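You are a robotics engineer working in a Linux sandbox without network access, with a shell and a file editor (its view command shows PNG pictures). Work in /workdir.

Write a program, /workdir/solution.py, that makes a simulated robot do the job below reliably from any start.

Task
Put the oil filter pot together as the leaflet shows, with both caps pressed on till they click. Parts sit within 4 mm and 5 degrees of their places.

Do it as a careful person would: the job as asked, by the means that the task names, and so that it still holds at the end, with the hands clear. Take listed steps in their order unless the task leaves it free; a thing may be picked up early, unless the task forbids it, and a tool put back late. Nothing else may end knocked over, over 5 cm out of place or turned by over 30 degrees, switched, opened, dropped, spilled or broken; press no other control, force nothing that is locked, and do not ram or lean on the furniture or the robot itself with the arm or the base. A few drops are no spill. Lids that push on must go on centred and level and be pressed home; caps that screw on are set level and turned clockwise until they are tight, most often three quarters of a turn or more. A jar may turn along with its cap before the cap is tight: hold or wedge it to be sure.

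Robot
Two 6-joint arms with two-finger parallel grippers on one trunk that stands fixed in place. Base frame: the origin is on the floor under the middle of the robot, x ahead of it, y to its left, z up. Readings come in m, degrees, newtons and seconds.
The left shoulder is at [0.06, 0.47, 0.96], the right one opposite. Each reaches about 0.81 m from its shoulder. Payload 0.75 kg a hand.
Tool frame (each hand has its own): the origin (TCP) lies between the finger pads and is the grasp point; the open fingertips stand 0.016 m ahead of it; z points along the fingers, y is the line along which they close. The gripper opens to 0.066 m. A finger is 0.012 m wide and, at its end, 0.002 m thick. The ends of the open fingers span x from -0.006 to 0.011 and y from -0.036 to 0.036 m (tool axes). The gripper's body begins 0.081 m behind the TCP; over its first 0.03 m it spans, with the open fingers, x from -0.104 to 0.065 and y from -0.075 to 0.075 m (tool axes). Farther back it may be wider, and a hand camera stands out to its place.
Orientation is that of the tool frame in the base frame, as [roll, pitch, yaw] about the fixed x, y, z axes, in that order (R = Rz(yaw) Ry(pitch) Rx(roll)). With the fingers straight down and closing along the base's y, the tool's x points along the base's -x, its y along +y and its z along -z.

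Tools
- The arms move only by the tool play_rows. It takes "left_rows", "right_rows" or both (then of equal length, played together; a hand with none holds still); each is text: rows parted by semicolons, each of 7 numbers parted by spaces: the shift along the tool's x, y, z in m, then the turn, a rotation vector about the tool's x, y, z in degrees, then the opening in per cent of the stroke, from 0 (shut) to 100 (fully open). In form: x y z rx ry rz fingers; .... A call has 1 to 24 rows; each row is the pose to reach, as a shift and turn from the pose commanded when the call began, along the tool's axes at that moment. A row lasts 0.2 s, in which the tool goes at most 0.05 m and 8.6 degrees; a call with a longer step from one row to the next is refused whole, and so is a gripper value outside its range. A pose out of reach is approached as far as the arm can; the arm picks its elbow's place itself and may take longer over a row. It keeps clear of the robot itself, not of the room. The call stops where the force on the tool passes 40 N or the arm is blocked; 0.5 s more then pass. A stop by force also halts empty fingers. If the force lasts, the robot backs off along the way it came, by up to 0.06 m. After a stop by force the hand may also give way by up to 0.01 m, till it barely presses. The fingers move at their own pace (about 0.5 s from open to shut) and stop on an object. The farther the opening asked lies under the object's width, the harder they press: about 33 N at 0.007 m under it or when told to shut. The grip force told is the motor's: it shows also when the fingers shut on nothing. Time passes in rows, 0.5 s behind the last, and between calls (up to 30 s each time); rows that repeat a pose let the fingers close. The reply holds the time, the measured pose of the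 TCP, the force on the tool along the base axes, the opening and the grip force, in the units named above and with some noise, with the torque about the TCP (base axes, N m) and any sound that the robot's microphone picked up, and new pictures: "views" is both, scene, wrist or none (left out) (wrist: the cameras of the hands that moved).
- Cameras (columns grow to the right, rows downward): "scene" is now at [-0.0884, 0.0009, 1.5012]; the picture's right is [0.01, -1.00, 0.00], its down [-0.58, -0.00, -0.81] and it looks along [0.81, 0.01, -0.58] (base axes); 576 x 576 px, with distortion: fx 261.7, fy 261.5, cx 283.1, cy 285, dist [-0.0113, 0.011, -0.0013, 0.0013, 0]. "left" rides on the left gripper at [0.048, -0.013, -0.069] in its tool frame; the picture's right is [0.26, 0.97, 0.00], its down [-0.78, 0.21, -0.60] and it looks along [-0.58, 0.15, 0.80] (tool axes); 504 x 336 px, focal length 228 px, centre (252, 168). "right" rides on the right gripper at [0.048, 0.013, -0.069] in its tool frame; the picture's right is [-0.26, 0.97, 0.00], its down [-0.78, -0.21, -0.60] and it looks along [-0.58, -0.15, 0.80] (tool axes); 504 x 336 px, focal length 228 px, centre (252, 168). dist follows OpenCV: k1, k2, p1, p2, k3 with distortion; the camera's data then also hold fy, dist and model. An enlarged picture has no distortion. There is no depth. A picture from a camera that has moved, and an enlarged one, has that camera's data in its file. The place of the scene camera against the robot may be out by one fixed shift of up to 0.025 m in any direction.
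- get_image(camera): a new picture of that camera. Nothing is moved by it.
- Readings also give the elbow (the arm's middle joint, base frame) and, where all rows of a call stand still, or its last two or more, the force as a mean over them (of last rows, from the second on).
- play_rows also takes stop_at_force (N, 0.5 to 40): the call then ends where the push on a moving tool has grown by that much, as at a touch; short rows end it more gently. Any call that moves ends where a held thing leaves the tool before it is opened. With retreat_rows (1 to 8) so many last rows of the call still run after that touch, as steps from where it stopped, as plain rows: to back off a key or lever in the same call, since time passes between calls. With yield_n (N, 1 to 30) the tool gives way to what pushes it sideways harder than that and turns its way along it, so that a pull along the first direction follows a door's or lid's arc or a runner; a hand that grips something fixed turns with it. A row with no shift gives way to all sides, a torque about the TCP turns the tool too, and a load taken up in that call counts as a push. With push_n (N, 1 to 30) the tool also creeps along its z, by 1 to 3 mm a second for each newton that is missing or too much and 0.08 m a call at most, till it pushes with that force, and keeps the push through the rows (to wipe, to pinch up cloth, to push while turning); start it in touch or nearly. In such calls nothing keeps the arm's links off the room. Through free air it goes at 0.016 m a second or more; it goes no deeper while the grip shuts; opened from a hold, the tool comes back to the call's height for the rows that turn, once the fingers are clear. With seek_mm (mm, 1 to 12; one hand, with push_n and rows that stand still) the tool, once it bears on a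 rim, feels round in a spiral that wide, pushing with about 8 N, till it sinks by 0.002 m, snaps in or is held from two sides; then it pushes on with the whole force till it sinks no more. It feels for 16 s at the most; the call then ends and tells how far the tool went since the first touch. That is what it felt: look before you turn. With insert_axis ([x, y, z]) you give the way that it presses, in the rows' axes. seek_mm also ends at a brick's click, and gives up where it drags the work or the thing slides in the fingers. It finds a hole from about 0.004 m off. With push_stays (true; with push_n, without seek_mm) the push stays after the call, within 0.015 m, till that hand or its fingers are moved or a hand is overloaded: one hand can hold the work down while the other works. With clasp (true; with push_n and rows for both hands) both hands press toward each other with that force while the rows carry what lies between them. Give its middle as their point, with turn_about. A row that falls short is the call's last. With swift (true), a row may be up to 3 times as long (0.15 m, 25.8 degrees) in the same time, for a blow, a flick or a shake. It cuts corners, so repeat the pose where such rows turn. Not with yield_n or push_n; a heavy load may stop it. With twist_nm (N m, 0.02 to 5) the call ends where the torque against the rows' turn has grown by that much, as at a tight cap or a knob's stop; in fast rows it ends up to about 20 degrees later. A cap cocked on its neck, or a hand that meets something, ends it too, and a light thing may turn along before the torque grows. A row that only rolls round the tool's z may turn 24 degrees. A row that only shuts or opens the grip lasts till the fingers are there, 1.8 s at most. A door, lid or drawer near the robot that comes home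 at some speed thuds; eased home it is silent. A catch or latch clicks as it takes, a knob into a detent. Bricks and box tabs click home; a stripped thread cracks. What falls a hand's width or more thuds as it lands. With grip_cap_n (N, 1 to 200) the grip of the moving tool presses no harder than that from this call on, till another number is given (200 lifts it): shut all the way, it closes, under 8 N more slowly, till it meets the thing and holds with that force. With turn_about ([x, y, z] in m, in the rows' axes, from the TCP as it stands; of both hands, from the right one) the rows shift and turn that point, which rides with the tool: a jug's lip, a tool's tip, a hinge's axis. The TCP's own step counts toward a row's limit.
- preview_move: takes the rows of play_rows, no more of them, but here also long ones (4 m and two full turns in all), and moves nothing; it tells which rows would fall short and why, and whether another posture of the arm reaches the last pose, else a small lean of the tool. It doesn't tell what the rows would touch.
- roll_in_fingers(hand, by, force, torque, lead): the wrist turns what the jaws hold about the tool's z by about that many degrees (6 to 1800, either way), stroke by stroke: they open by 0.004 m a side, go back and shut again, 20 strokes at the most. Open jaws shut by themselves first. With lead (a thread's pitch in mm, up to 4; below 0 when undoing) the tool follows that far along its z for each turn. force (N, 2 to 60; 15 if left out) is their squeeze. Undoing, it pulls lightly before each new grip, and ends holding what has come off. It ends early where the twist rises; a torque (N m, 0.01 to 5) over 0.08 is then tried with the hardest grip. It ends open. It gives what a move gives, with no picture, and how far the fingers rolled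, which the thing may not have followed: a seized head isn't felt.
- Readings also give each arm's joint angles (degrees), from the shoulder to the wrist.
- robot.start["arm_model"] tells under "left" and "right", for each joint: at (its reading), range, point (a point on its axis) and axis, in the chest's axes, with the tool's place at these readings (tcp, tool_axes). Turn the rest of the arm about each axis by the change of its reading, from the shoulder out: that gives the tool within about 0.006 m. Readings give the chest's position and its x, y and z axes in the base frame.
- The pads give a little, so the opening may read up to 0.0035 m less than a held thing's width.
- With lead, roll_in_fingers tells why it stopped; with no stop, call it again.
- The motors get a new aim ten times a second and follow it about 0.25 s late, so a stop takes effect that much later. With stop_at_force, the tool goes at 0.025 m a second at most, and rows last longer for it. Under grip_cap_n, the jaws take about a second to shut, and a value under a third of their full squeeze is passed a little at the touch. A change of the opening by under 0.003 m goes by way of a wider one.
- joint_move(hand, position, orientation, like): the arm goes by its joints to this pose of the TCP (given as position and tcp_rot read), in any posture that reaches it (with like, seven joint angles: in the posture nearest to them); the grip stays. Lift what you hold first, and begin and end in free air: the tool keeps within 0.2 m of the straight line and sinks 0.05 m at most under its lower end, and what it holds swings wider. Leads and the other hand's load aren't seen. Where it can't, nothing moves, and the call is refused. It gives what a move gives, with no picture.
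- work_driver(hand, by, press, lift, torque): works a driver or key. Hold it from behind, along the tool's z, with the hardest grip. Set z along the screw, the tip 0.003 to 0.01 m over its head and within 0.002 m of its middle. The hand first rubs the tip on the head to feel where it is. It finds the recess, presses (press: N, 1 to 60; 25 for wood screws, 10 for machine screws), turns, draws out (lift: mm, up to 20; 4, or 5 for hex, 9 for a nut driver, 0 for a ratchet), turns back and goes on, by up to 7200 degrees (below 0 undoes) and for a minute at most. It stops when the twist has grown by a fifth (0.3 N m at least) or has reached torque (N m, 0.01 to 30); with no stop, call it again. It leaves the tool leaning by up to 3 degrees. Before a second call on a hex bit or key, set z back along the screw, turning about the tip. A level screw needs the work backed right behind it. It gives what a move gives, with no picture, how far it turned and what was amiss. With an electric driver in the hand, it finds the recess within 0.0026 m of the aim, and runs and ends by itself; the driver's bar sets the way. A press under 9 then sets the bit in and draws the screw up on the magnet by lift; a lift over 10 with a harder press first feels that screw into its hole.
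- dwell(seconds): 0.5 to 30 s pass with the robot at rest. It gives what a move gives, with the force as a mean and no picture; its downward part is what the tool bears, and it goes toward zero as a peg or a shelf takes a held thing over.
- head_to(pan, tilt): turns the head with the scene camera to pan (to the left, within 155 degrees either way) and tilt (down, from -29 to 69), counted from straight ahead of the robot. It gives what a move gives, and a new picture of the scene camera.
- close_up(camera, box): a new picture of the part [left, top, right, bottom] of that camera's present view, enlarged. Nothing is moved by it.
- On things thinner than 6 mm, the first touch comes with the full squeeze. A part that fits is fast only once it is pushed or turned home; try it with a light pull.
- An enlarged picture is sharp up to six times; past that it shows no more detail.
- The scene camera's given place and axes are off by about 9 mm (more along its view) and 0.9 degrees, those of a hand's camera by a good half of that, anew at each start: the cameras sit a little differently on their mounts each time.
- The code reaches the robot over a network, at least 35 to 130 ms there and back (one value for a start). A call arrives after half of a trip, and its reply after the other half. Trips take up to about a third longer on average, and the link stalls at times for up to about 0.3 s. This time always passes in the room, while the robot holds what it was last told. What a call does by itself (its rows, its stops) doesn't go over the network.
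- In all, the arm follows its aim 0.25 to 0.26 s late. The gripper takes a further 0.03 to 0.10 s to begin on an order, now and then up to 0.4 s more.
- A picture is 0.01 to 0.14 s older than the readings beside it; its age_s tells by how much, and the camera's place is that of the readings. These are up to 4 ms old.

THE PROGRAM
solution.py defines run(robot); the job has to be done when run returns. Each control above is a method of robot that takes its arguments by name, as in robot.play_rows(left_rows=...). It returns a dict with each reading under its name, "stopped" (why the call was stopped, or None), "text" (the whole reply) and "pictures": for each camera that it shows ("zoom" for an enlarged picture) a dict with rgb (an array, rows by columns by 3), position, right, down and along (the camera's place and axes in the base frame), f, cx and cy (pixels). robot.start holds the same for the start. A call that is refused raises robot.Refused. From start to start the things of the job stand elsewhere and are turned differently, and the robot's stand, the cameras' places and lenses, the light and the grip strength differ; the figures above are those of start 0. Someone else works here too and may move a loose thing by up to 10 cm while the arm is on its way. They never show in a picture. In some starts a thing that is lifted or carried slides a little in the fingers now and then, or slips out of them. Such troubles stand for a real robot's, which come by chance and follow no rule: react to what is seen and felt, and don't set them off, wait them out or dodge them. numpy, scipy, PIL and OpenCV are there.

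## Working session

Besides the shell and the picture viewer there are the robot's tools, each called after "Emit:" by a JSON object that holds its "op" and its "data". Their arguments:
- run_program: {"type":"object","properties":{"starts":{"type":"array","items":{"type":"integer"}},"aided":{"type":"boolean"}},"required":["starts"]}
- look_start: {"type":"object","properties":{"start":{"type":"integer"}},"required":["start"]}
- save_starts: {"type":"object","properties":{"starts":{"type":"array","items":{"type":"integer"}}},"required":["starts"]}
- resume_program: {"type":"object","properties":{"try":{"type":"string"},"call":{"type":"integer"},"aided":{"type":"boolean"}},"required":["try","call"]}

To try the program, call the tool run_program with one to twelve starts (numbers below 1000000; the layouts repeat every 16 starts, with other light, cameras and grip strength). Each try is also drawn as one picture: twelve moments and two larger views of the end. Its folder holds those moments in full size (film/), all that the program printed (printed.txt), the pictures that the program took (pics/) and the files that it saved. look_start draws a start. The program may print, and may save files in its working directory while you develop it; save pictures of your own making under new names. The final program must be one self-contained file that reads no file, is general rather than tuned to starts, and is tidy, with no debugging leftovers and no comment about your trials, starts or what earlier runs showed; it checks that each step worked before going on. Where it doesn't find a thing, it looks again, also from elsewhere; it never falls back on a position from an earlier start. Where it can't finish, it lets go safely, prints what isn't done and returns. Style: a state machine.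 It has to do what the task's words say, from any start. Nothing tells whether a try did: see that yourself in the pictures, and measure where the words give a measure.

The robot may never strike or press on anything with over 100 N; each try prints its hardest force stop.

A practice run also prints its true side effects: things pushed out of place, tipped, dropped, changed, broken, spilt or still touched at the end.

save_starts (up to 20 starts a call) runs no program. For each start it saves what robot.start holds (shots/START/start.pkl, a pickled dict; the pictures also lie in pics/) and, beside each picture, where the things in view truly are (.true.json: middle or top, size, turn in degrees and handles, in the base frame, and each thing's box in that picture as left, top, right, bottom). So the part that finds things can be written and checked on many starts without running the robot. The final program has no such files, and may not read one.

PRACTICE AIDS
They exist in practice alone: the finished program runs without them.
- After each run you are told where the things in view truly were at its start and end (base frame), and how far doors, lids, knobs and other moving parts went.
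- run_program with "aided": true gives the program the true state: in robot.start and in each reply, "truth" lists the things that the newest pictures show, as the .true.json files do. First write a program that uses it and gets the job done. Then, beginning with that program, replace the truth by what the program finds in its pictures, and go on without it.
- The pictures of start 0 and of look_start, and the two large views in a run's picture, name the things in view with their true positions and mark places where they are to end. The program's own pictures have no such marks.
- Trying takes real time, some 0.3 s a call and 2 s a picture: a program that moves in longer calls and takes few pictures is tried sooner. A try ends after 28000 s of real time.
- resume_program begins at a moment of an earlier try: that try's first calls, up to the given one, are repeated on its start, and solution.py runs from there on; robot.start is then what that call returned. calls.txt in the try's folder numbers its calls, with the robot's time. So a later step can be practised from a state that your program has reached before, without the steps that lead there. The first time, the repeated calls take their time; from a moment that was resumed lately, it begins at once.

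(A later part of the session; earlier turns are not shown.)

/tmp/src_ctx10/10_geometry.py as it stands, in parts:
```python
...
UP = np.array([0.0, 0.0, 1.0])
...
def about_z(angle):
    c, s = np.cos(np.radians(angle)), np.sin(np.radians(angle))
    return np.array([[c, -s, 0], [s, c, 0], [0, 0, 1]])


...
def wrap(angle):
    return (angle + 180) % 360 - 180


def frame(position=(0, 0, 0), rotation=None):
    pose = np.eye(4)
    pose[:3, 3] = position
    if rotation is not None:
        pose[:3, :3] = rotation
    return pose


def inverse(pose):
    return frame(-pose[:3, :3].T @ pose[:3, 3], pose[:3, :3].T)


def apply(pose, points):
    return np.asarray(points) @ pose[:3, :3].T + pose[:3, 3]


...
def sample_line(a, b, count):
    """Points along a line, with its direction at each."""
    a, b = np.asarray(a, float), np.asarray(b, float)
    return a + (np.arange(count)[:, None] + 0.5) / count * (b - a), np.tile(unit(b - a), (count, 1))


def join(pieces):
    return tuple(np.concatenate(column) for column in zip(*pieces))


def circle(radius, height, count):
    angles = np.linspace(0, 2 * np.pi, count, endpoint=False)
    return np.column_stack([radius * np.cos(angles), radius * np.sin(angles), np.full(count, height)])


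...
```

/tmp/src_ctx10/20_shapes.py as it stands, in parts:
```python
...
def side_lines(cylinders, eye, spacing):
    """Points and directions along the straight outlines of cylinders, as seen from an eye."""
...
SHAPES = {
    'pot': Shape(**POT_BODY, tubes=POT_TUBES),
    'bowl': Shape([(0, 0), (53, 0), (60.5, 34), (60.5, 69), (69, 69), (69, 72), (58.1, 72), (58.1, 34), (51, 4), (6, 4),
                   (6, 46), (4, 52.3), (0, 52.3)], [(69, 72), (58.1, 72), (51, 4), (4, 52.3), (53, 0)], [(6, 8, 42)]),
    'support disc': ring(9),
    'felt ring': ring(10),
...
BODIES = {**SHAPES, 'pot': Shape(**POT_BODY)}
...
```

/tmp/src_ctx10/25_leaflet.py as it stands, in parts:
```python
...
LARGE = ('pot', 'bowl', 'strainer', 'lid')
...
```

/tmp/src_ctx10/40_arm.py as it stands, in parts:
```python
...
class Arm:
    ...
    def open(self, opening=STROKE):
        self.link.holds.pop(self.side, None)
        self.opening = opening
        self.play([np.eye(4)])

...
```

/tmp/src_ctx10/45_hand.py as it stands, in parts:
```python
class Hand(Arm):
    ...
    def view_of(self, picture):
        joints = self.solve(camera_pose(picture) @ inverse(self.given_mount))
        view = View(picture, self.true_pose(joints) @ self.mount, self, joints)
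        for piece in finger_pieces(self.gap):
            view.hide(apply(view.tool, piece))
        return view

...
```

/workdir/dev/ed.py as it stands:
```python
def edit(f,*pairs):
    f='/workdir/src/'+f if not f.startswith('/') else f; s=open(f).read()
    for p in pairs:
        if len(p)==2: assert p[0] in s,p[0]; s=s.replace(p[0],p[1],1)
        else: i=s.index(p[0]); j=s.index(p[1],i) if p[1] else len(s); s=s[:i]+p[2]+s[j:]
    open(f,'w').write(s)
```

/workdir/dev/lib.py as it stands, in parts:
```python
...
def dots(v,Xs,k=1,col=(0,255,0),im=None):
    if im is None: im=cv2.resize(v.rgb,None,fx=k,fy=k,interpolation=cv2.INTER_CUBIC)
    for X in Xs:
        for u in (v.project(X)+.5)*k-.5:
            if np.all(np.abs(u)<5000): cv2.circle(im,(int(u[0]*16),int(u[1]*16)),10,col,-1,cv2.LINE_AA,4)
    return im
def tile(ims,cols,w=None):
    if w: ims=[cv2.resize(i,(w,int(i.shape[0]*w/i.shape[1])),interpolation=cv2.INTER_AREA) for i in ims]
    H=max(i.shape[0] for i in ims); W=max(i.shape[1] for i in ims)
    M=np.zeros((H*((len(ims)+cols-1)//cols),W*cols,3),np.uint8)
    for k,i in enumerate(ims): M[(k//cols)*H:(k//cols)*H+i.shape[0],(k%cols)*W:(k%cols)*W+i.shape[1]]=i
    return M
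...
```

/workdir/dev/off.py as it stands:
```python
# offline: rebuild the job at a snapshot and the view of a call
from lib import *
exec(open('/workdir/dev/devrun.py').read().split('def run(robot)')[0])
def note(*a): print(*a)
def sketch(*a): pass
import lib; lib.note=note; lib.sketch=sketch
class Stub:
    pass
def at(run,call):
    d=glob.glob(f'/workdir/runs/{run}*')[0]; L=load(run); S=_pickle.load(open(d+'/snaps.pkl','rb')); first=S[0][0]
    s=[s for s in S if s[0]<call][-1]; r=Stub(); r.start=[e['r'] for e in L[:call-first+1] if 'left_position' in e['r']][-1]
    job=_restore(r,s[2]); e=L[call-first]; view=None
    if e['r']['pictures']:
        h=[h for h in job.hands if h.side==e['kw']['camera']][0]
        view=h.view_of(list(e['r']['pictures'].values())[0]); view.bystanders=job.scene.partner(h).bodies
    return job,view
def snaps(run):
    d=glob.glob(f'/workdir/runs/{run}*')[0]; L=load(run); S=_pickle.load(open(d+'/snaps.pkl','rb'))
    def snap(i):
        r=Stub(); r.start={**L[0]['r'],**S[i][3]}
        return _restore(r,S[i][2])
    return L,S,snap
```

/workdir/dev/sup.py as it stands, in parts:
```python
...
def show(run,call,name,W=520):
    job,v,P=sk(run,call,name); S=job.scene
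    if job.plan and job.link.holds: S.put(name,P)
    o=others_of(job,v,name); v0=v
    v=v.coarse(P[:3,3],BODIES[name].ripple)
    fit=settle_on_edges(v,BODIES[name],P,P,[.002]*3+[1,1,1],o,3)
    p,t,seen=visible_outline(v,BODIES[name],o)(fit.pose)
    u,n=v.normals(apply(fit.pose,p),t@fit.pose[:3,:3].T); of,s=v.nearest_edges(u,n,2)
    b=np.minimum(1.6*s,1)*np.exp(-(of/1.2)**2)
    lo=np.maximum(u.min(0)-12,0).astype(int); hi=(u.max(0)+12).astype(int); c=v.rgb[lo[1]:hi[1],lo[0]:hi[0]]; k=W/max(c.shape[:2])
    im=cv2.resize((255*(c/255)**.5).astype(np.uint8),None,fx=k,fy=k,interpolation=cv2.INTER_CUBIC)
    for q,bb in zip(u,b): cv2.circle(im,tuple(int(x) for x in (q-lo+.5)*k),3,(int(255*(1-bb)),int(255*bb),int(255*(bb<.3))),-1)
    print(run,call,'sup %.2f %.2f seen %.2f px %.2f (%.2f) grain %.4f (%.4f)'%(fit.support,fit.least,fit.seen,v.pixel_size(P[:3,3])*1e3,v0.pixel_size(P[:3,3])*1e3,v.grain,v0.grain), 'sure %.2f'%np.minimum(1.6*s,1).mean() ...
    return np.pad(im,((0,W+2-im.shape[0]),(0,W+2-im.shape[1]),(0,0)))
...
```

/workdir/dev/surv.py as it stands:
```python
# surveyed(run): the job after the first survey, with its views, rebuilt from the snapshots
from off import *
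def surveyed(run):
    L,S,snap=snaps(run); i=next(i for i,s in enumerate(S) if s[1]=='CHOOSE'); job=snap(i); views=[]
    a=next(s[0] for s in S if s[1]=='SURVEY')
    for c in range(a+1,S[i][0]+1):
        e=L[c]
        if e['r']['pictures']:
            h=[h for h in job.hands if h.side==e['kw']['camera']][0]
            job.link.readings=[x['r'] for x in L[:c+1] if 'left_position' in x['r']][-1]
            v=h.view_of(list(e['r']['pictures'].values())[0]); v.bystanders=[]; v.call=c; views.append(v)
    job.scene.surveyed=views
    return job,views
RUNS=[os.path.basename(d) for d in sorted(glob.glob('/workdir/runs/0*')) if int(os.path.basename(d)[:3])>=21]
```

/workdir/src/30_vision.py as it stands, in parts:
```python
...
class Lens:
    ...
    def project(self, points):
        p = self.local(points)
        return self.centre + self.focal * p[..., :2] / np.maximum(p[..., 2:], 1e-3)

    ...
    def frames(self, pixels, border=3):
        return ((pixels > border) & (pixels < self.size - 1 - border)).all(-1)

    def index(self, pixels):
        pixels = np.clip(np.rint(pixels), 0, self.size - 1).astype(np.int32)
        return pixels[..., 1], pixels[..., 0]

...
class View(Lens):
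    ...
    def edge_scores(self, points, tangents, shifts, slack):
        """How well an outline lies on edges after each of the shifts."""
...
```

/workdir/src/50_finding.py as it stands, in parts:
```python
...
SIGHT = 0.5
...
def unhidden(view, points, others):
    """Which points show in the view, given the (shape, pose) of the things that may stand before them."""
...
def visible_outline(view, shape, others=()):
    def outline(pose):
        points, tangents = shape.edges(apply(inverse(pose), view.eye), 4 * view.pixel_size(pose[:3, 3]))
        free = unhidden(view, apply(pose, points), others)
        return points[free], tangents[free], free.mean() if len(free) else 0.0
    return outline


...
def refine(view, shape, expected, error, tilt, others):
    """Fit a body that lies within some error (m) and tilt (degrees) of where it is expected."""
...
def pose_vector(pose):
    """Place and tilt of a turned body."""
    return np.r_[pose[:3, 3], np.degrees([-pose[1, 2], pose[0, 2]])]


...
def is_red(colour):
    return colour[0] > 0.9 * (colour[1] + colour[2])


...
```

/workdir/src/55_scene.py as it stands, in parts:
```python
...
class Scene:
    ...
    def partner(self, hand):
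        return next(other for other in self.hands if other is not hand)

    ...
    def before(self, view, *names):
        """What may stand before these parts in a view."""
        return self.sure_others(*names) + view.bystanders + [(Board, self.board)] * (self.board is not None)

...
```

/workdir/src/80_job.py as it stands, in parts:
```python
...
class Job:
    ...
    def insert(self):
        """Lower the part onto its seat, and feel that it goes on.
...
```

View /tmp/a.png

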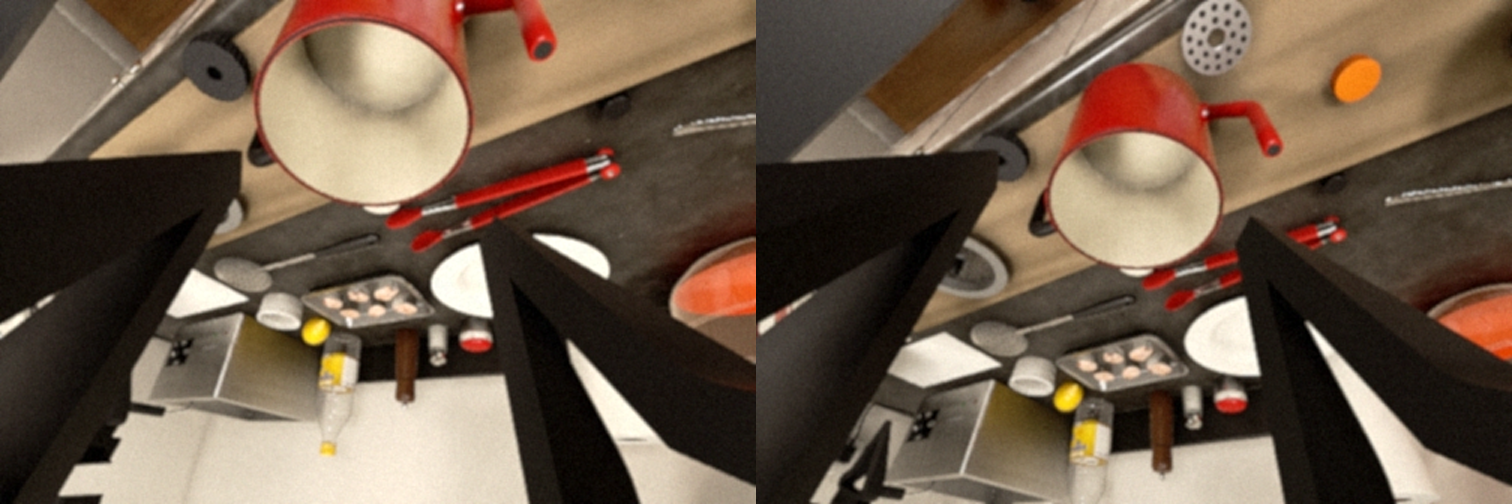

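```bash
cd /workdir; export OMP_NUM_THREADS=1 OPENBLAS_NUM_THREADS=1; cat > dev/spset.py <<'EOF'
# the cases in which the spout was looked for: (label, scene, views, habit)
from surv import *
import re
def cases(runs=RUNS):
    for run in runs:
        d=glob.glob(f'/workdir/runs/{run}*')[0]; L,S,snap=snaps(run)
        for m in re.finditer(r'^(\d+) spout (\d+) (\S+) (\S+)',open(d+'/notes.txt').read(),re.M):
            c=int(m[1]); i=next(i for i,s in enumerate(S) if s[0]>=c and s[1]=='CHOOSE'); job=snap(i); sc=job.scene
            if S[i-1][1]=='SURVEY':
                job,views=surveyed(run); sc=job.scene; sc.poses={n:p for n,p in sc.poses.items() if n in LARGE}; sc.lost=set(); habit=0
            else:
                calls=[k for k in range(c+1) if L[k]['name']=='get_image'][-2:]; views=[]; habit=.05
                for k in calls:
                    h=[h for h in job.hands if h.side==L[k]['kw']['camera']][0]; job.link.readings=[x['r'] for x in L[:k+1] if 'left_position' in x['r']][-1]
                    v=h.view_of(list(L[k]['r']['pictures'].values())[0]); v.bystanders=sc.partner(h).bodies; views.append(v)
            yield f'{run}:{c}',sc,views,habit,int(m[2]),float(m[3]),float(m[4])
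EOF
cat > /tmp/f.py <<'EOF'
import sys; sys.path.insert(0,'/workdir/dev')
from spset import *
ims=[]
for label,sc,views,habit,yaw,a,b in cases(['029_start25','029_start45','028_start29','023_start13']):
    if not habit: continue
    for v in views:
        pose=sc.poses['pot']; shape=SHAPES['pot']
        pts=apply(pose,join(side_lines(shape.tubes,apply(inverse(pose),v.eye),.004))[0]); rim=apply(pose,circle(.0645,.125,60))
        im=dots(v,[pts,rim],2); u=np.clip((v.project(apply(pose,UP*.08))*2).astype(int),[260,180],[1008-260,672-180]); im=im[u[1]-180:u[1]+180,u[0]-260:u[0]+260].copy()
        cv2.putText(im,f'{label} {yaw} {a} {b}',(5,15),0,.5,(255,255,0)); ims.append(im)
sv('/tmp/a.png',tile(ims,4,400))
EOF
python3 /tmp/f.py
```

```text
(no output)
```

View /tmp/a.png

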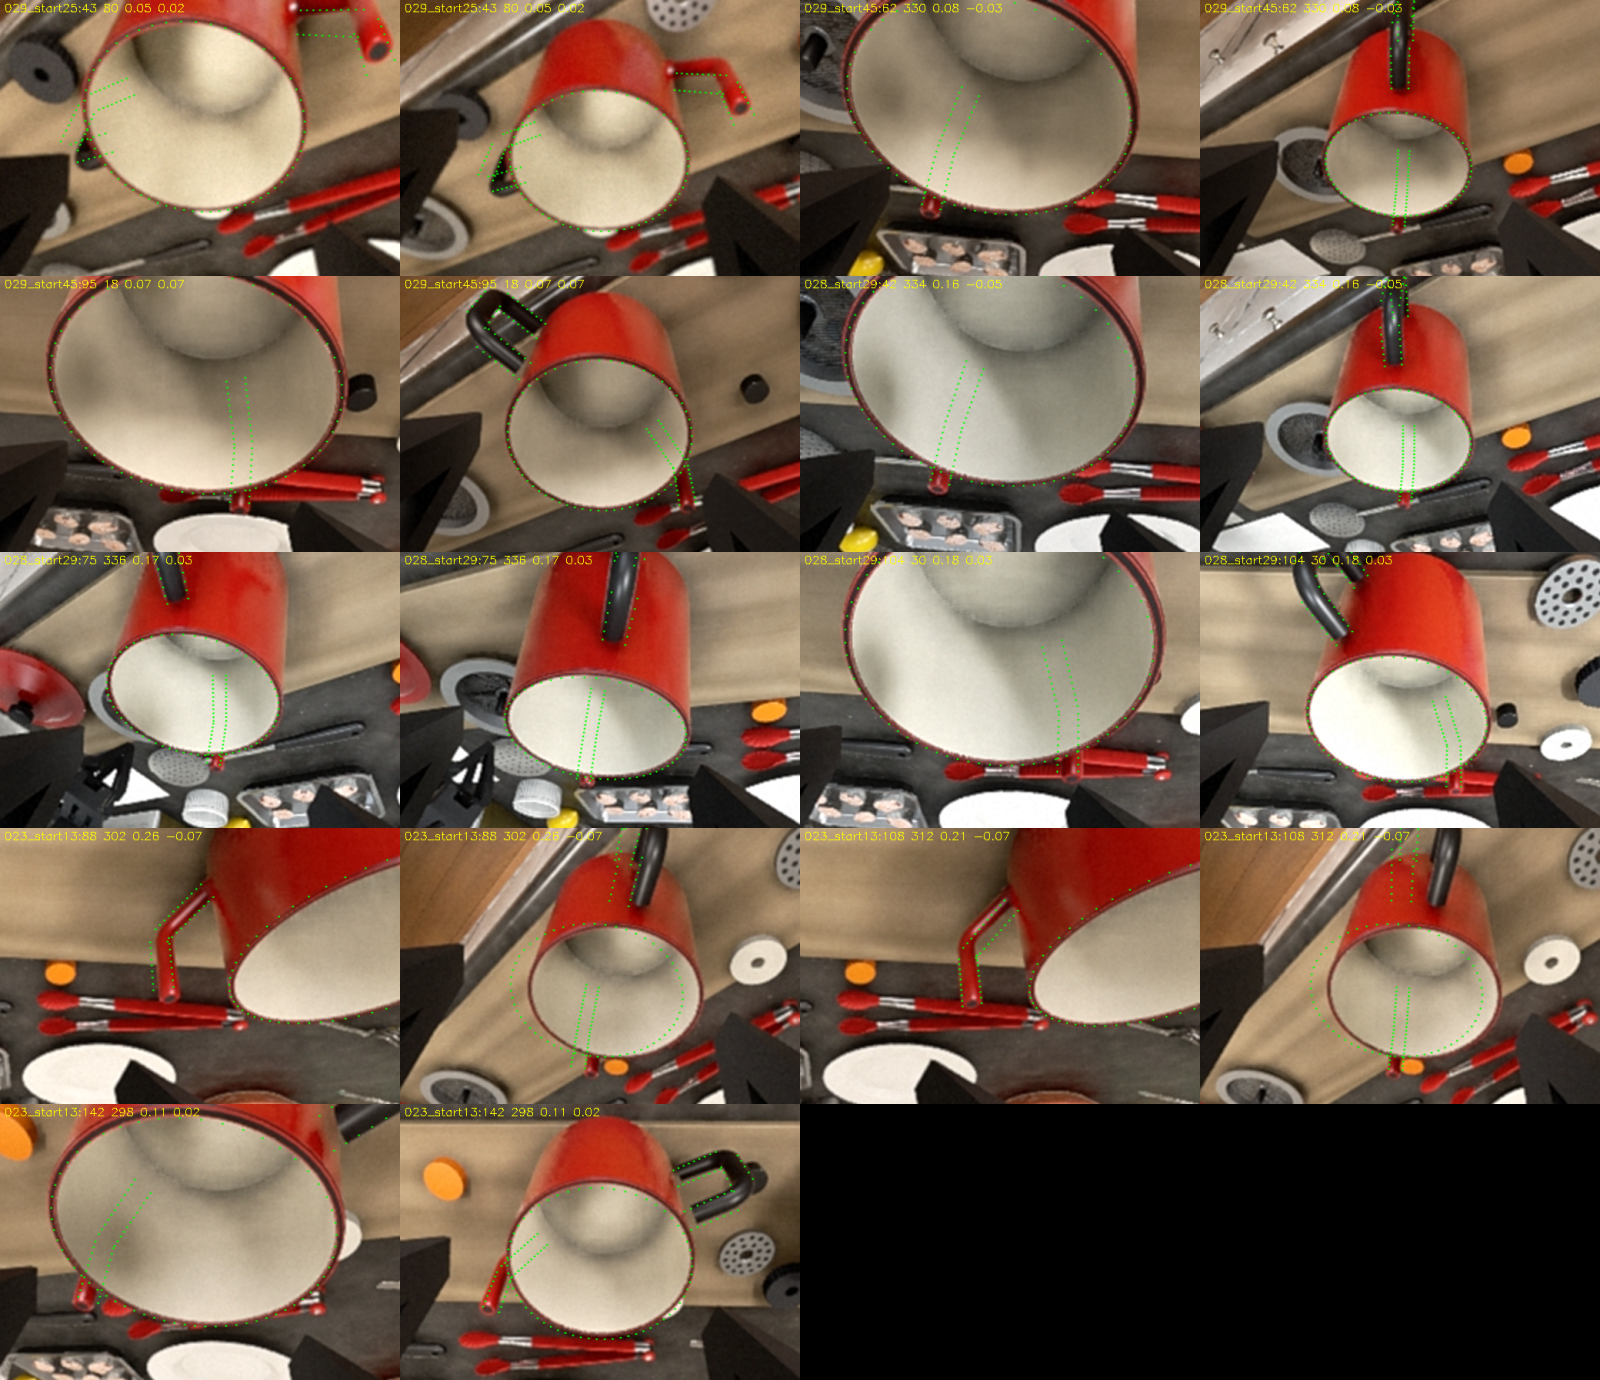

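```bash
cd /workdir; export OMP_NUM_THREADS=1 OPENBLAS_NUM_THREADS=1; cat > /tmp/f.py <<'EOF'
import sys; sys.path.insert(0,'/workdir/dev')
from spset import *
ims=[]
for label,sc,views,habit,yaw,a,b in cases(['029_start25']):
    print([h.errors.round(3) for h in sc.hands])
    for v in views:
        pose=sc.poses['pot']; shape=SHAPES['pot']
        if not v.frames(v.project(apply(pose,UP*.08))): continue
        fit=refine(v,BODIES['pot'],pose,.008,3,[]); print(label,v.hand.side,round(fit.support,2),round(fit.seen,2),((pose_vector(fit.pose)-pose_vector(pose))*[1e3,1e3,1e3,1,1]).round(1))
        pose=frame(pose[:3,3],about_z(87))
        pts=apply(pose,join(side_lines(shape.tubes,apply(inverse(pose),v.eye),.004))[0]); rim=apply(pose,visible_outline(v,BODIES['pot'])(pose)[0])
        im=dots(v,[pts,rim],3); u=np.clip((v.project(apply(pose,UP*.08))*3).astype(int),[330,240],[1512-330,1008-240]); im=im[u[1]-240:u[1]+240,u[0]-330:u[0]+330].copy()
        cv2.putText(im,f'{label} {v.hand.side}',(5,15),0,.5,(255,255,0)); ims.append(im)
sv('/tmp/a.png',tile(ims,3,540))
EOF
python3 /tmp/f.py
```

```text
[array([-1.003,  0.949, -0.729,  3.02 ,  0.799,  0.364,  0.   ,  0.   ,  0.001]), array([-0.57 , -0.301,  0.897,  0.946, -1.019,  3.476, -0.   , -0.   , -0.001])]
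029_start25:25 left 0.64 0.9 [ 0.7 -0.2 -0.3  0.2 -0.5]
029_start25:25 left 0.68 0.6 [-0.6  0.8 -0.9 -0.9 -0.5]
029_start25:25 left 0.67 1.0 [ 0.4 -1.3 -0.7 -0.8 -0.3]
029_start25:25 right 0.97 0.12 [ 0.9  0.6 -2.3 -2.3 -0.2]
029_start25:25 right 0.66 1.0 [-0.4  0.2  2.7  0.2  0. ]
029_start25:25 right 0.72 0.67 [-0.3 -1.6  1.   0.1 -0.5]
[array([-1.003,  0.949, -0.729,  3.02 ,  0.799,  0.364,  0.   ,  0.   ,  0.001]), array([-0.57 , -0.301,  0.897,  0.946, -1.019,  3.476, -0.   , -0.   , -0.001])]
029_start25:43 left 0.74 0.94 [ 0.2 -0.2  0.1 -0.2 -0.3]
029_start25:43 left 0.7 1.0 [-1.5  0.8  0.4  0.1 -0.1]
```

View /tmp/a.png

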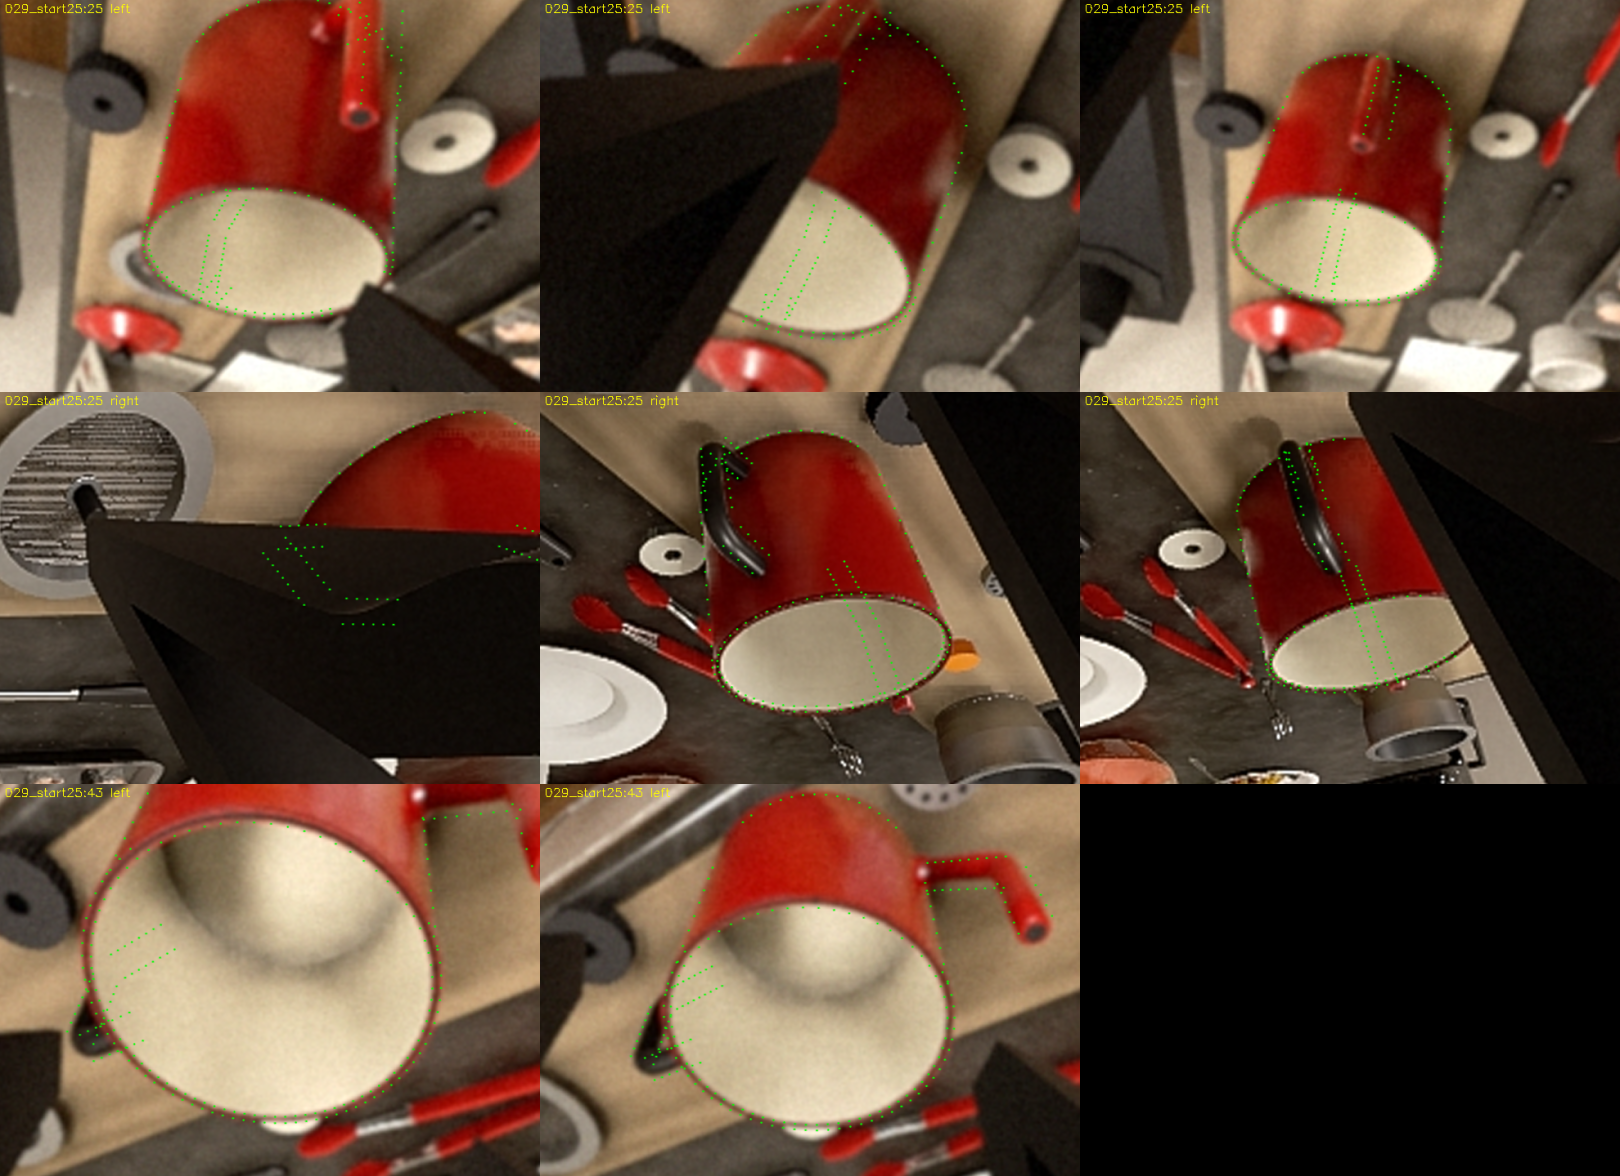

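```bash
cd /workdir; export OMP_NUM_THREADS=1 OPENBLAS_NUM_THREADS=1; cat > /tmp/g.py <<'EOF'
import sys; sys.path.insert(0,'/workdir/dev')
from spset import *
for label,self,views,habit,yaw,a,b in cases(['029_start25']):
    shape, angles = SHAPES['pot'], np.arange(76, 100, 2)
    spout, handle = (sample_line(a, b, 8)[0] for a, b, _ in shape.tubes[1::2])
    for view in (view for view in views if np.linalg.norm(self.place('pot') - view.eye) < SIGHT + 0.05):
        crown = self.poses[self.crown]
        fit = refine(view, BODIES[self.crown], crown, 0.008, 0.5, self.before(view, self.crown))
        place = self.place('pot') + (fit.pose - crown)[:3, 3] * (fit.support > 0.55 and fit.seen > 0.4)
        others = self.before(view, 'pot') + [(BODIES['pot'], frame(place))]
        W=[];E=[];F=[]
        for k, angle in enumerate(angles):
            pose = frame(place, about_z(angle))
            points, tangents = join(side_lines(shape.tubes, apply(inverse(pose), view.eye), 0.006))
            points = apply(pose, np.vstack([spout, handle, points]))
            free = unhidden(view, points, others)
            col=view.rgb[view.index(view.project(points[:16]))].T.astype(float)
            wrong = is_red(col) != (np.arange(16) < 8)
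            W.append((int(np.sum((wrong & free[:16])[:8])),int(np.sum((wrong & free[:16])[8:])))); F.append(free[16:].mean())
            E.append(view.edge_scores(points[16:][free[16:]], tangents[free[16:]] @ pose[:3, :3].T, np.zeros((1, 3)), 1)[0] if free[16:].any() else 0)
            if angle==88 and free[:8].any(): c88=col.T[:8].tolist()
        print(label,view.hand.side,'grain %.4f'%view.grain,'free %.2f'%np.mean(F),W,np.round(E,2)); 
        if np.mean(F)>0: print('    ',c88)
EOF
python3 /tmp/g.py
```

```text
029_start25:25 left grain 0.0060 free 0.36 [(8, 0), (8, 0), (8, 0), (8, 0), (4, 0), (2, 0), (0, 0), (0, 0), (0, 0), (0, 0), (0, 0), (0, 0)] [ 0.02 -0.01 -0.01  0.08  0.12 -0.01 -0.08  0.08  0.34 -0.   -0.08  0.13]
     [[153.0, 83.0, 58.0], [145.0, 83.0, 52.0], [147.0, 66.0, 42.0], [145.0, 68.0, 39.0], [136.0, 55.0, 29.0], [126.0, 39.0, 15.0], [128.0, 21.0, 6.0], [135.0, 16.0, 6.0]]
029_start25:25 left grain 0.0066 free 0.33 [(0, 0), (1, 0), (1, 0), (1, 0), (0, 0), (0, 0), (0, 0), (0, 0), (0, 0), (0, 0), (3, 0), (3, 0)] [ 0.02  0.   -0.05  0.12  0.09 -0.05  0.08  0.28  0.07 -0.02  0.05  0.1 ]
     [[97.0, 33.0, 13.0], [96.0, 31.0, 9.0], [91.0, 25.0, 7.0], [90.0, 29.0, 10.0], [92.0, 26.0, 9.0], [92.0, 14.0, 2.0], [93.0, 5.0, 3.0], [65.0, 30.0, 19.0]]
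029_start25:25 left grain 0.0067 free 0.34 [(0, 0), (0, 0), (0, 0), (0, 0), (0, 0), (0, 0), (0, 0), (0, 0), (0, 0), (0, 0), (0, 0), (0, 0)] [ 0.02 -0.02  0.02  0.15  0.07 -0.04  0.22  0.33  0.23 -0.08  0.11  0.14]
     [[105.0, 40.0, 19.0], [111.0, 45.0, 22.0], [114.0, 37.0, 18.0], [106.0, 23.0, 5.0], [102.0, 15.0, 2.0], [110.0, 15.0, 3.0], [111.0, 21.0, 9.0], [109.0, 23.0, 14.0]]
029_start25:25 left grain 0.0072 free 0.00 [(0, 0), (0, 0), (0, 0), (0, 0), (0, 0), (0, 0), (0, 0), (0, 0), (0, 0), (0, 0), (0, 0), (0, 0)] [0 0 0 0 0 0 0 0 0 0 0 0]
029_start25:25 left grain 0.0062 free 0.10 [(0, 0), (0, 0), (0, 0), (0, 0), (0, 0), (0, 0), (0, 0), (0, 0), (0, 0), (0, 0), (1, 0), (5, 0)] [ 0.   -0.08  0.02 -0.13  0.15  0.2  -0.15  0.16  0.35  0.1  -0.07 -0.05]
     [[102.0, 47.0, 25.0], [111.0, 43.0, 24.0], [121.0, 49.0, 31.0], [137.0, 46.0, 27.0], [118.0, 54.0, 29.0], [103.0, 29.0, 11.0], [121.0, 27.0, 11.0], [130.0, 23.0, 8.0]]
029_start25:25 right grain 0.0056 free 0.02 [(0, 0), (0, 0), (0, 0), (0, 0), (0, 0), (0, 0), (0, 0), (0, 0), (0, 0), (0, 0), (0, 0), (0, 0)] [-0. -0. -0. -0.  0.  0.  0.  0.  0.  0.  0.  0.]
     [[102.0, 47.0, 25.0], [111.0, 43.0, 24.0], [121.0, 49.0, 31.0], [137.0, 46.0, 27.0], [118.0, 54.0, 29.0], [103.0, 29.0, 11.0], [121.0, 27.0, 11.0], [130.0, 23.0, 8.0]]
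029_start25:25 right grain 0.0056 free 0.13 [(0, 0), (0, 0), (0, 0), (0, 0), (0, 2), (0, 2), (0, 4), (0, 7), (0, 8), (0, 2), (0, 1), (0, 1)] [ 0.    0.    0.26  0.24 -0.1  -0.07  0.33  0.04 -0.03 -0.04 -0.02  0.15]
     [[102.0, 47.0, 25.0], [111.0, 43.0, 24.0], [121.0, 49.0, 31.0], [137.0, 46.0, 27.0], [118.0, 54.0, 29.0], [103.0, 29.0, 11.0], [121.0, 27.0, 11.0], [130.0, 23.0, 8.0]]
029_start25:25 right grain 0.0059 free 0.45 [(0, 6), (0, 5), (0, 6), (0, 5), (0, 8), (0, 8), (0, 5), (0, 7), (0, 8), (0, 1), (1, 1), (1, 2)] [-0.06  0.02  0.23  0.26  0.08  0.02  0.34  0.29  0.05 -0.01  0.11  0.14]
     [[102.0, 47.0, 25.0], [111.0, 43.0, 24.0], [121.0, 49.0, 31.0], [137.0, 46.0, 27.0], [118.0, 54.0, 29.0], [103.0, 29.0, 11.0], [121.0, 27.0, 11.0], [130.0, 23.0, 8.0]]
029_start25:25 right grain 0.0058 free 0.43 [(0, 7), (0, 7), (0, 7), (0, 7), (0, 7), (0, 4), (0, 6), (0, 6), (0, 8), (0, 7), (0, 7), (0, 7)] [-0.02  0.01  0.1   0.23  0.16 -0.01  0.12  0.42  0.13  0.    0.14  0.07]
     [[102.0, 47.0, 25.0], [111.0, 43.0, 24.0], [121.0, 49.0, 31.0], [137.0, 46.0, 27.0], [118.0, 54.0, 29.0], [103.0, 29.0, 11.0], [121.0, 27.0, 11.0], [130.0, 23.0, 8.0]]
029_start25:43 left grain 0.0070 free 0.42 [(3, 0), (3, 0), (4, 0), (3, 0), (2, 0), (1, 2), (0, 1), (0, 0), (0, 0), (0, 0), (0, 1), (0, 0)] [ 0.    0.03  0.13  0.07  0.11  0.19  0.08  0.24  0.    0.08  0.22 -0.03]
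     [[196.0, 82.0, 66.0], [193.0, 75.0, 60.0], [197.0, 79.0, 63.0], [195.0, 61.0, 45.0], [198.0, 43.0, 28.0], [203.0, 25.0, 10.0], [207.0, 46.0, 34.0], [165.0, 65.0, 57.0]]
029_start25:43 left grain 0.0082 free 0.66 [(3, 0), (3, 0), (2, 0), (1, 0), (1, 0), (0, 8), (0, 5), (0, 3), (0, 0), (1, 1), (2, 0), (3, 0)] [-0.    0.1   0.18  0.06  0.    0.2   0.27  0.14 -0.01  0.03  0.09  0.13]
     [[180.0, 56.0, 35.0], [183.0, 54.0, 31.0], [184.0, 55.0, 35.0], [189.0, 53.0, 37.0], [189.0, 38.0, 22.0], [198.0, 29.0, 13.0], [200.0, 34.0, 20.0], [224.0, 82.0, 71.0]]
```

```bash
cd /workdir/dev; export OMP_NUM_THREADS=1 OPENBLAS_NUM_THREADS=1; python3 - <<'EOF'
from ed import edit
edit('50_finding.py',("    return colour[0] > 0.9 * (colour[1] + colour[2])\n","    return colour[0] > 0.9 * (colour[1] + colour[2]) + 15\n"))
EOF
cd ..; cat > /tmp/g.py <<'EOF'
import sys; sys.path.insert(0,'/workdir/dev')
from spset import *
for label,self,views,habit,yaw,a,b in cases(RUNS[int(sys.argv[1])::2]):
    shape, angles = SHAPES['pot'], np.arange(0, 360, 2)
    spout, handle = (sample_line(a, b, 8)[0] for a, b, _ in shape.tubes[1::2])
    W,E1,E2=np.zeros((3,180))
    for view in (view for view in views if np.linalg.norm(self.place('pot') - view.eye) < SIGHT + 0.05):
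        crown = self.poses[self.crown]
        fit = refine(view, BODIES[self.crown], crown, 0.008, 0.5, self.before(view, self.crown))
        place = self.place('pot') + (fit.pose - crown)[:3, 3] * (fit.support > 0.55 and fit.seen > 0.4)
        others = self.before(view, 'pot') + [(BODIES['pot'], frame(place))]
        for k, angle in enumerate(angles):
            pose = frame(place, about_z(angle))
            points, tangents = join(side_lines(shape.tubes, apply(inverse(pose), view.eye), 0.006))
            points = apply(pose, np.vstack([spout, handle, points]))
            free = unhidden(view, points, others)
            col=view.rgb[view.index(view.project(points[:16]))].T.astype(float)
            wrong = is_red(col) != (np.arange(16) < 8)
            W[k]-=.03*np.sum(wrong & free[:16])
            if free[16:].any():
              for E,s in ((E1,1),(E2,2)): E[k]+=free[16:].mean()*view.edge_scores(points[16:][free[16:]], tangents[free[16:]] @ pose[:3, :3].T, np.zeros((1, 3)), s)[0]
    out=[]
    for sc in (W+E1,W+E2,W+(E1+E2)/2):
        i=sc.argmax(); d=np.abs(wrap(angles-angles[i])); out.append('%3d %.2f near %.2f far %.2f'%(angles[i],sc[i],sc[(d>4)&(d<=20)].max(),sc[d>20].max()))
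    print('%-18s was %3d %.2f %.2f |'%(label,yaw,a,b),' | '.join(out),flush=True)
EOF
(python3 /tmp/g.py 0 > /tmp/g0.txt & python3 /tmp/g.py 1 > /tmp/g1.txt; wait); sort /tmp/g0.txt /tmp/g1.txt
```

```text
021_start1:236     was  92 0.29 0.01 |  94 0.39 near 0.10 far 0.01 |  94 0.55 near 0.27 far 0.03 |  94 0.47 near 0.18 far 0.02
021_start1:25      was  90 0.75 -0.10 |  90 0.95 near 0.33 far -0.05 |  90 1.13 near 0.43 far 0.02 |  90 1.04 near 0.36 far -0.02
021_start1:43      was  98 0.11 -0.01 |  92 0.35 near 0.12 far -0.13 |  92 0.42 near 0.16 far -0.12 |  92 0.39 near 0.14 far -0.13
022_start0:45      was  90 1.58 -0.24 |  90 1.63 near 0.11 far -0.32 |  90 2.16 near 0.59 far -0.14 |  90 1.89 near 0.32 far -0.23
022_start0:62      was  86 0.45 0.01 |  86 0.51 near -0.05 far 0.03 |  86 0.63 near -0.00 far 0.03 |  86 0.57 near -0.03 far 0.03
023_start13:108    was 312 0.21 -0.07 | 304 0.28 near 0.18 far -0.09 | 304 0.40 near 0.21 far -0.07 | 304 0.34 near 0.20 far -0.08
023_start13:142    was 298 0.11 0.02 | 296 0.26 near -0.07 far -0.03 | 298 0.32 near -0.05 far -0.03 | 296 0.29 near -0.06 far -0.03
023_start13:25     was 304 0.39 -0.03 | 304 1.02 near 0.19 far 0.01 | 304 1.34 near 0.49 far 0.09 | 304 1.18 near 0.34 far 0.05
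023_start13:88     was 302 0.26 -0.07 | 302 0.23 near 0.14 far -0.04 | 302 0.38 near 0.21 far -0.04 | 302 0.31 near 0.16 far -0.04
024_start4:25      was  92 0.76 -0.05 |  92 0.85 near 0.27 far -0.05 |  92 1.08 near 0.36 far 0.04 |  92 0.97 near 0.31 far -0.01
025_start15:25     was  88 0.74 -0.01 |  88 0.77 near -0.16 far -0.01 |  88 0.97 near -0.05 far 0.07 |  88 0.87 near -0.10 far 0.03
025_start15:53     was  84 0.56 0.05 |  86 0.56 near -0.04 far 0.01 |  84 0.79 near 0.20 far 0.02 |  86 0.67 near 0.06 far 0.01
025_start2:25      was  88 0.39 -0.18 |  90 0.70 near 0.10 far -0.03 |  90 0.85 near 0.10 far -0.02 |  90 0.77 near 0.10 far -0.03
026_start5:25      was  90 0.41 -0.13 |  90 0.82 near 0.35 far -0.01 |  90 1.11 near 0.47 far 0.12 |  90 0.97 near 0.41 far 0.05
026_start5:42      was  88 0.15 0.01 |  88 0.55 near 0.14 far -0.04 |  88 0.71 near 0.20 far -0.03 |  88 0.63 near 0.17 far -0.03
026_start6:25      was  92 0.55 -0.09 |  92 0.67 near 0.02 far -0.03 |  92 0.91 near 0.10 far 0.03 |  92 0.79 near 0.06 far -0.01
026_start7:25      was 226 0.66 -0.04 | 226 0.87 near -0.02 far -0.05 | 226 1.03 near 0.14 far 0.04 | 226 0.95 near 0.05 far -0.00
026_start7:45      was 200 0.20 0.03 | 200 0.23 near -0.02 far 0.02 | 200 0.26 near -0.00 far 0.08 | 200 0.24 near -0.01 far 0.05
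027_start12:25     was  12 0.79 -0.19 |  12 1.25 near 0.28 far -0.18 |  12 1.63 near 0.86 far -0.13 |  12 1.44 near 0.57 far -0.16
027_start23:25     was 224 0.67 -0.02 | 224 0.85 near 0.03 far -0.01 | 224 1.02 near 0.39 far 0.07 | 224 0.93 near 0.21 far 0.03
027_start23:45     was 204 0.26 -0.10 | 202 0.47 near -0.10 far -0.11 | 202 0.65 near 0.08 far -0.09 | 202 0.56 near -0.01 far -0.10
027_start8:228     was 100 0.30 0.01 | 100 0.33 near 0.02 far -0.01 | 100 0.35 near 0.05 far -0.00 | 100 0.34 near 0.03 far -0.00
027_start8:25      was  90 0.86 0.03 |  90 0.85 near 0.23 far 0.04 |  90 1.09 near 0.39 far 0.10 |  90 0.97 near 0.30 far 0.07
027_start8:41      was  88 0.61 0.01 |  88 0.59 near 0.06 far 0.00 |  88 0.65 near 0.11 far 0.00 |  88 0.62 near 0.09 far 0.00
028_start16:45     was  90 1.54 -0.39 |  90 1.53 near 0.06 far -0.42 |  90 1.99 near 0.43 far -0.30 |  90 1.76 near 0.17 far -0.36
028_start16:76     was  66 0.32 0.07 |  66 0.31 near 0.03 far 0.00 |  66 0.38 near 0.08 far 0.02 |  66 0.34 near 0.05 far 0.01
028_start19:25     was  90 0.80 -0.08 |  90 0.81 near 0.02 far 0.02 |  90 1.01 near 0.15 far 0.08 |  90 0.91 near 0.09 far 0.05
028_start26:25     was  90 0.58 -0.04 |  90 0.58 near 0.35 far -0.03 |  90 0.90 near 0.54 far 0.05 |  90 0.74 near 0.45 far 0.01
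028_start26:63     was 112 0.20 0.02 | 114 0.27 near 0.09 far 0.01 | 114 0.35 near 0.14 far 0.02 | 114 0.31 near 0.11 far 0.01
028_start29:104    was  30 0.18 0.03 |  30 0.17 near 0.07 far -0.02 |  30 0.25 near 0.10 far -0.00 |  30 0.21 near 0.08 far -0.01
028_start29:25     was 304 1.00 -0.01 | 304 1.19 near 0.04 far -0.00 | 304 1.43 near 0.47 far 0.05 | 304 1.31 near 0.26 far 0.03
028_start29:42     was 334 0.16 -0.05 | 334 0.19 near 0.01 far -0.07 | 334 0.26 near 0.03 far -0.06 | 334 0.23 near 0.02 far -0.06
028_start29:75     was 336 0.17 0.03 | 336 0.16 near -0.03 far 0.03 | 336 0.23 near -0.02 far 0.04 | 336 0.20 near -0.03 far 0.03
029_start25:25     was  90 -0.04 -0.23 |  90 0.57 near -0.24 far -0.11 |  90 0.78 near -0.19 far -0.07 |  90 0.68 near -0.22 far -0.09
029_start25:43     was  80 0.05 0.02 |  88 0.18 near 0.03 far 0.01 |  88 0.36 near 0.08 far 0.01 |  88 0.27 near 0.06 far 0.01
029_start27:25     was  88 0.38 -0.14 |  88 0.53 near -0.25 far -0.11 |  88 0.75 near -0.16 far -0.05 |  88 0.64 near -0.23 far -0.08
029_start30:25     was  90 0.73 -0.08 |  90 0.79 near 0.28 far -0.06 |  90 1.07 near 0.55 far -0.02 |  90 0.93 near 0.37 far -0.04
029_start30:41     was  66 0.32 0.05 |  66 0.31 near -0.00 far -0.00 |  66 0.38 near 0.04 far -0.00 |  66 0.34 near 0.02 far -0.01
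029_start45:45     was 304 0.92 -0.20 | 304 1.88 near -0.16 far -0.19 | 304 2.55 near 0.53 far -0.11 | 304 2.21 near 0.17 far -0.15
029_start45:62     was 330 0.08 -0.03 | 330 0.17 near -0.01 far -0.05 | 330 0.23 near 0.03 far -0.05 | 330 0.20 near 0.01 far -0.05
029_start45:95     was  18 0.07 0.07 |  18 0.24 near -0.02 far -0.00 |  18 0.29 near 0.01 far 0.00 |  18 0.26 near -0.01 far 0.00
```

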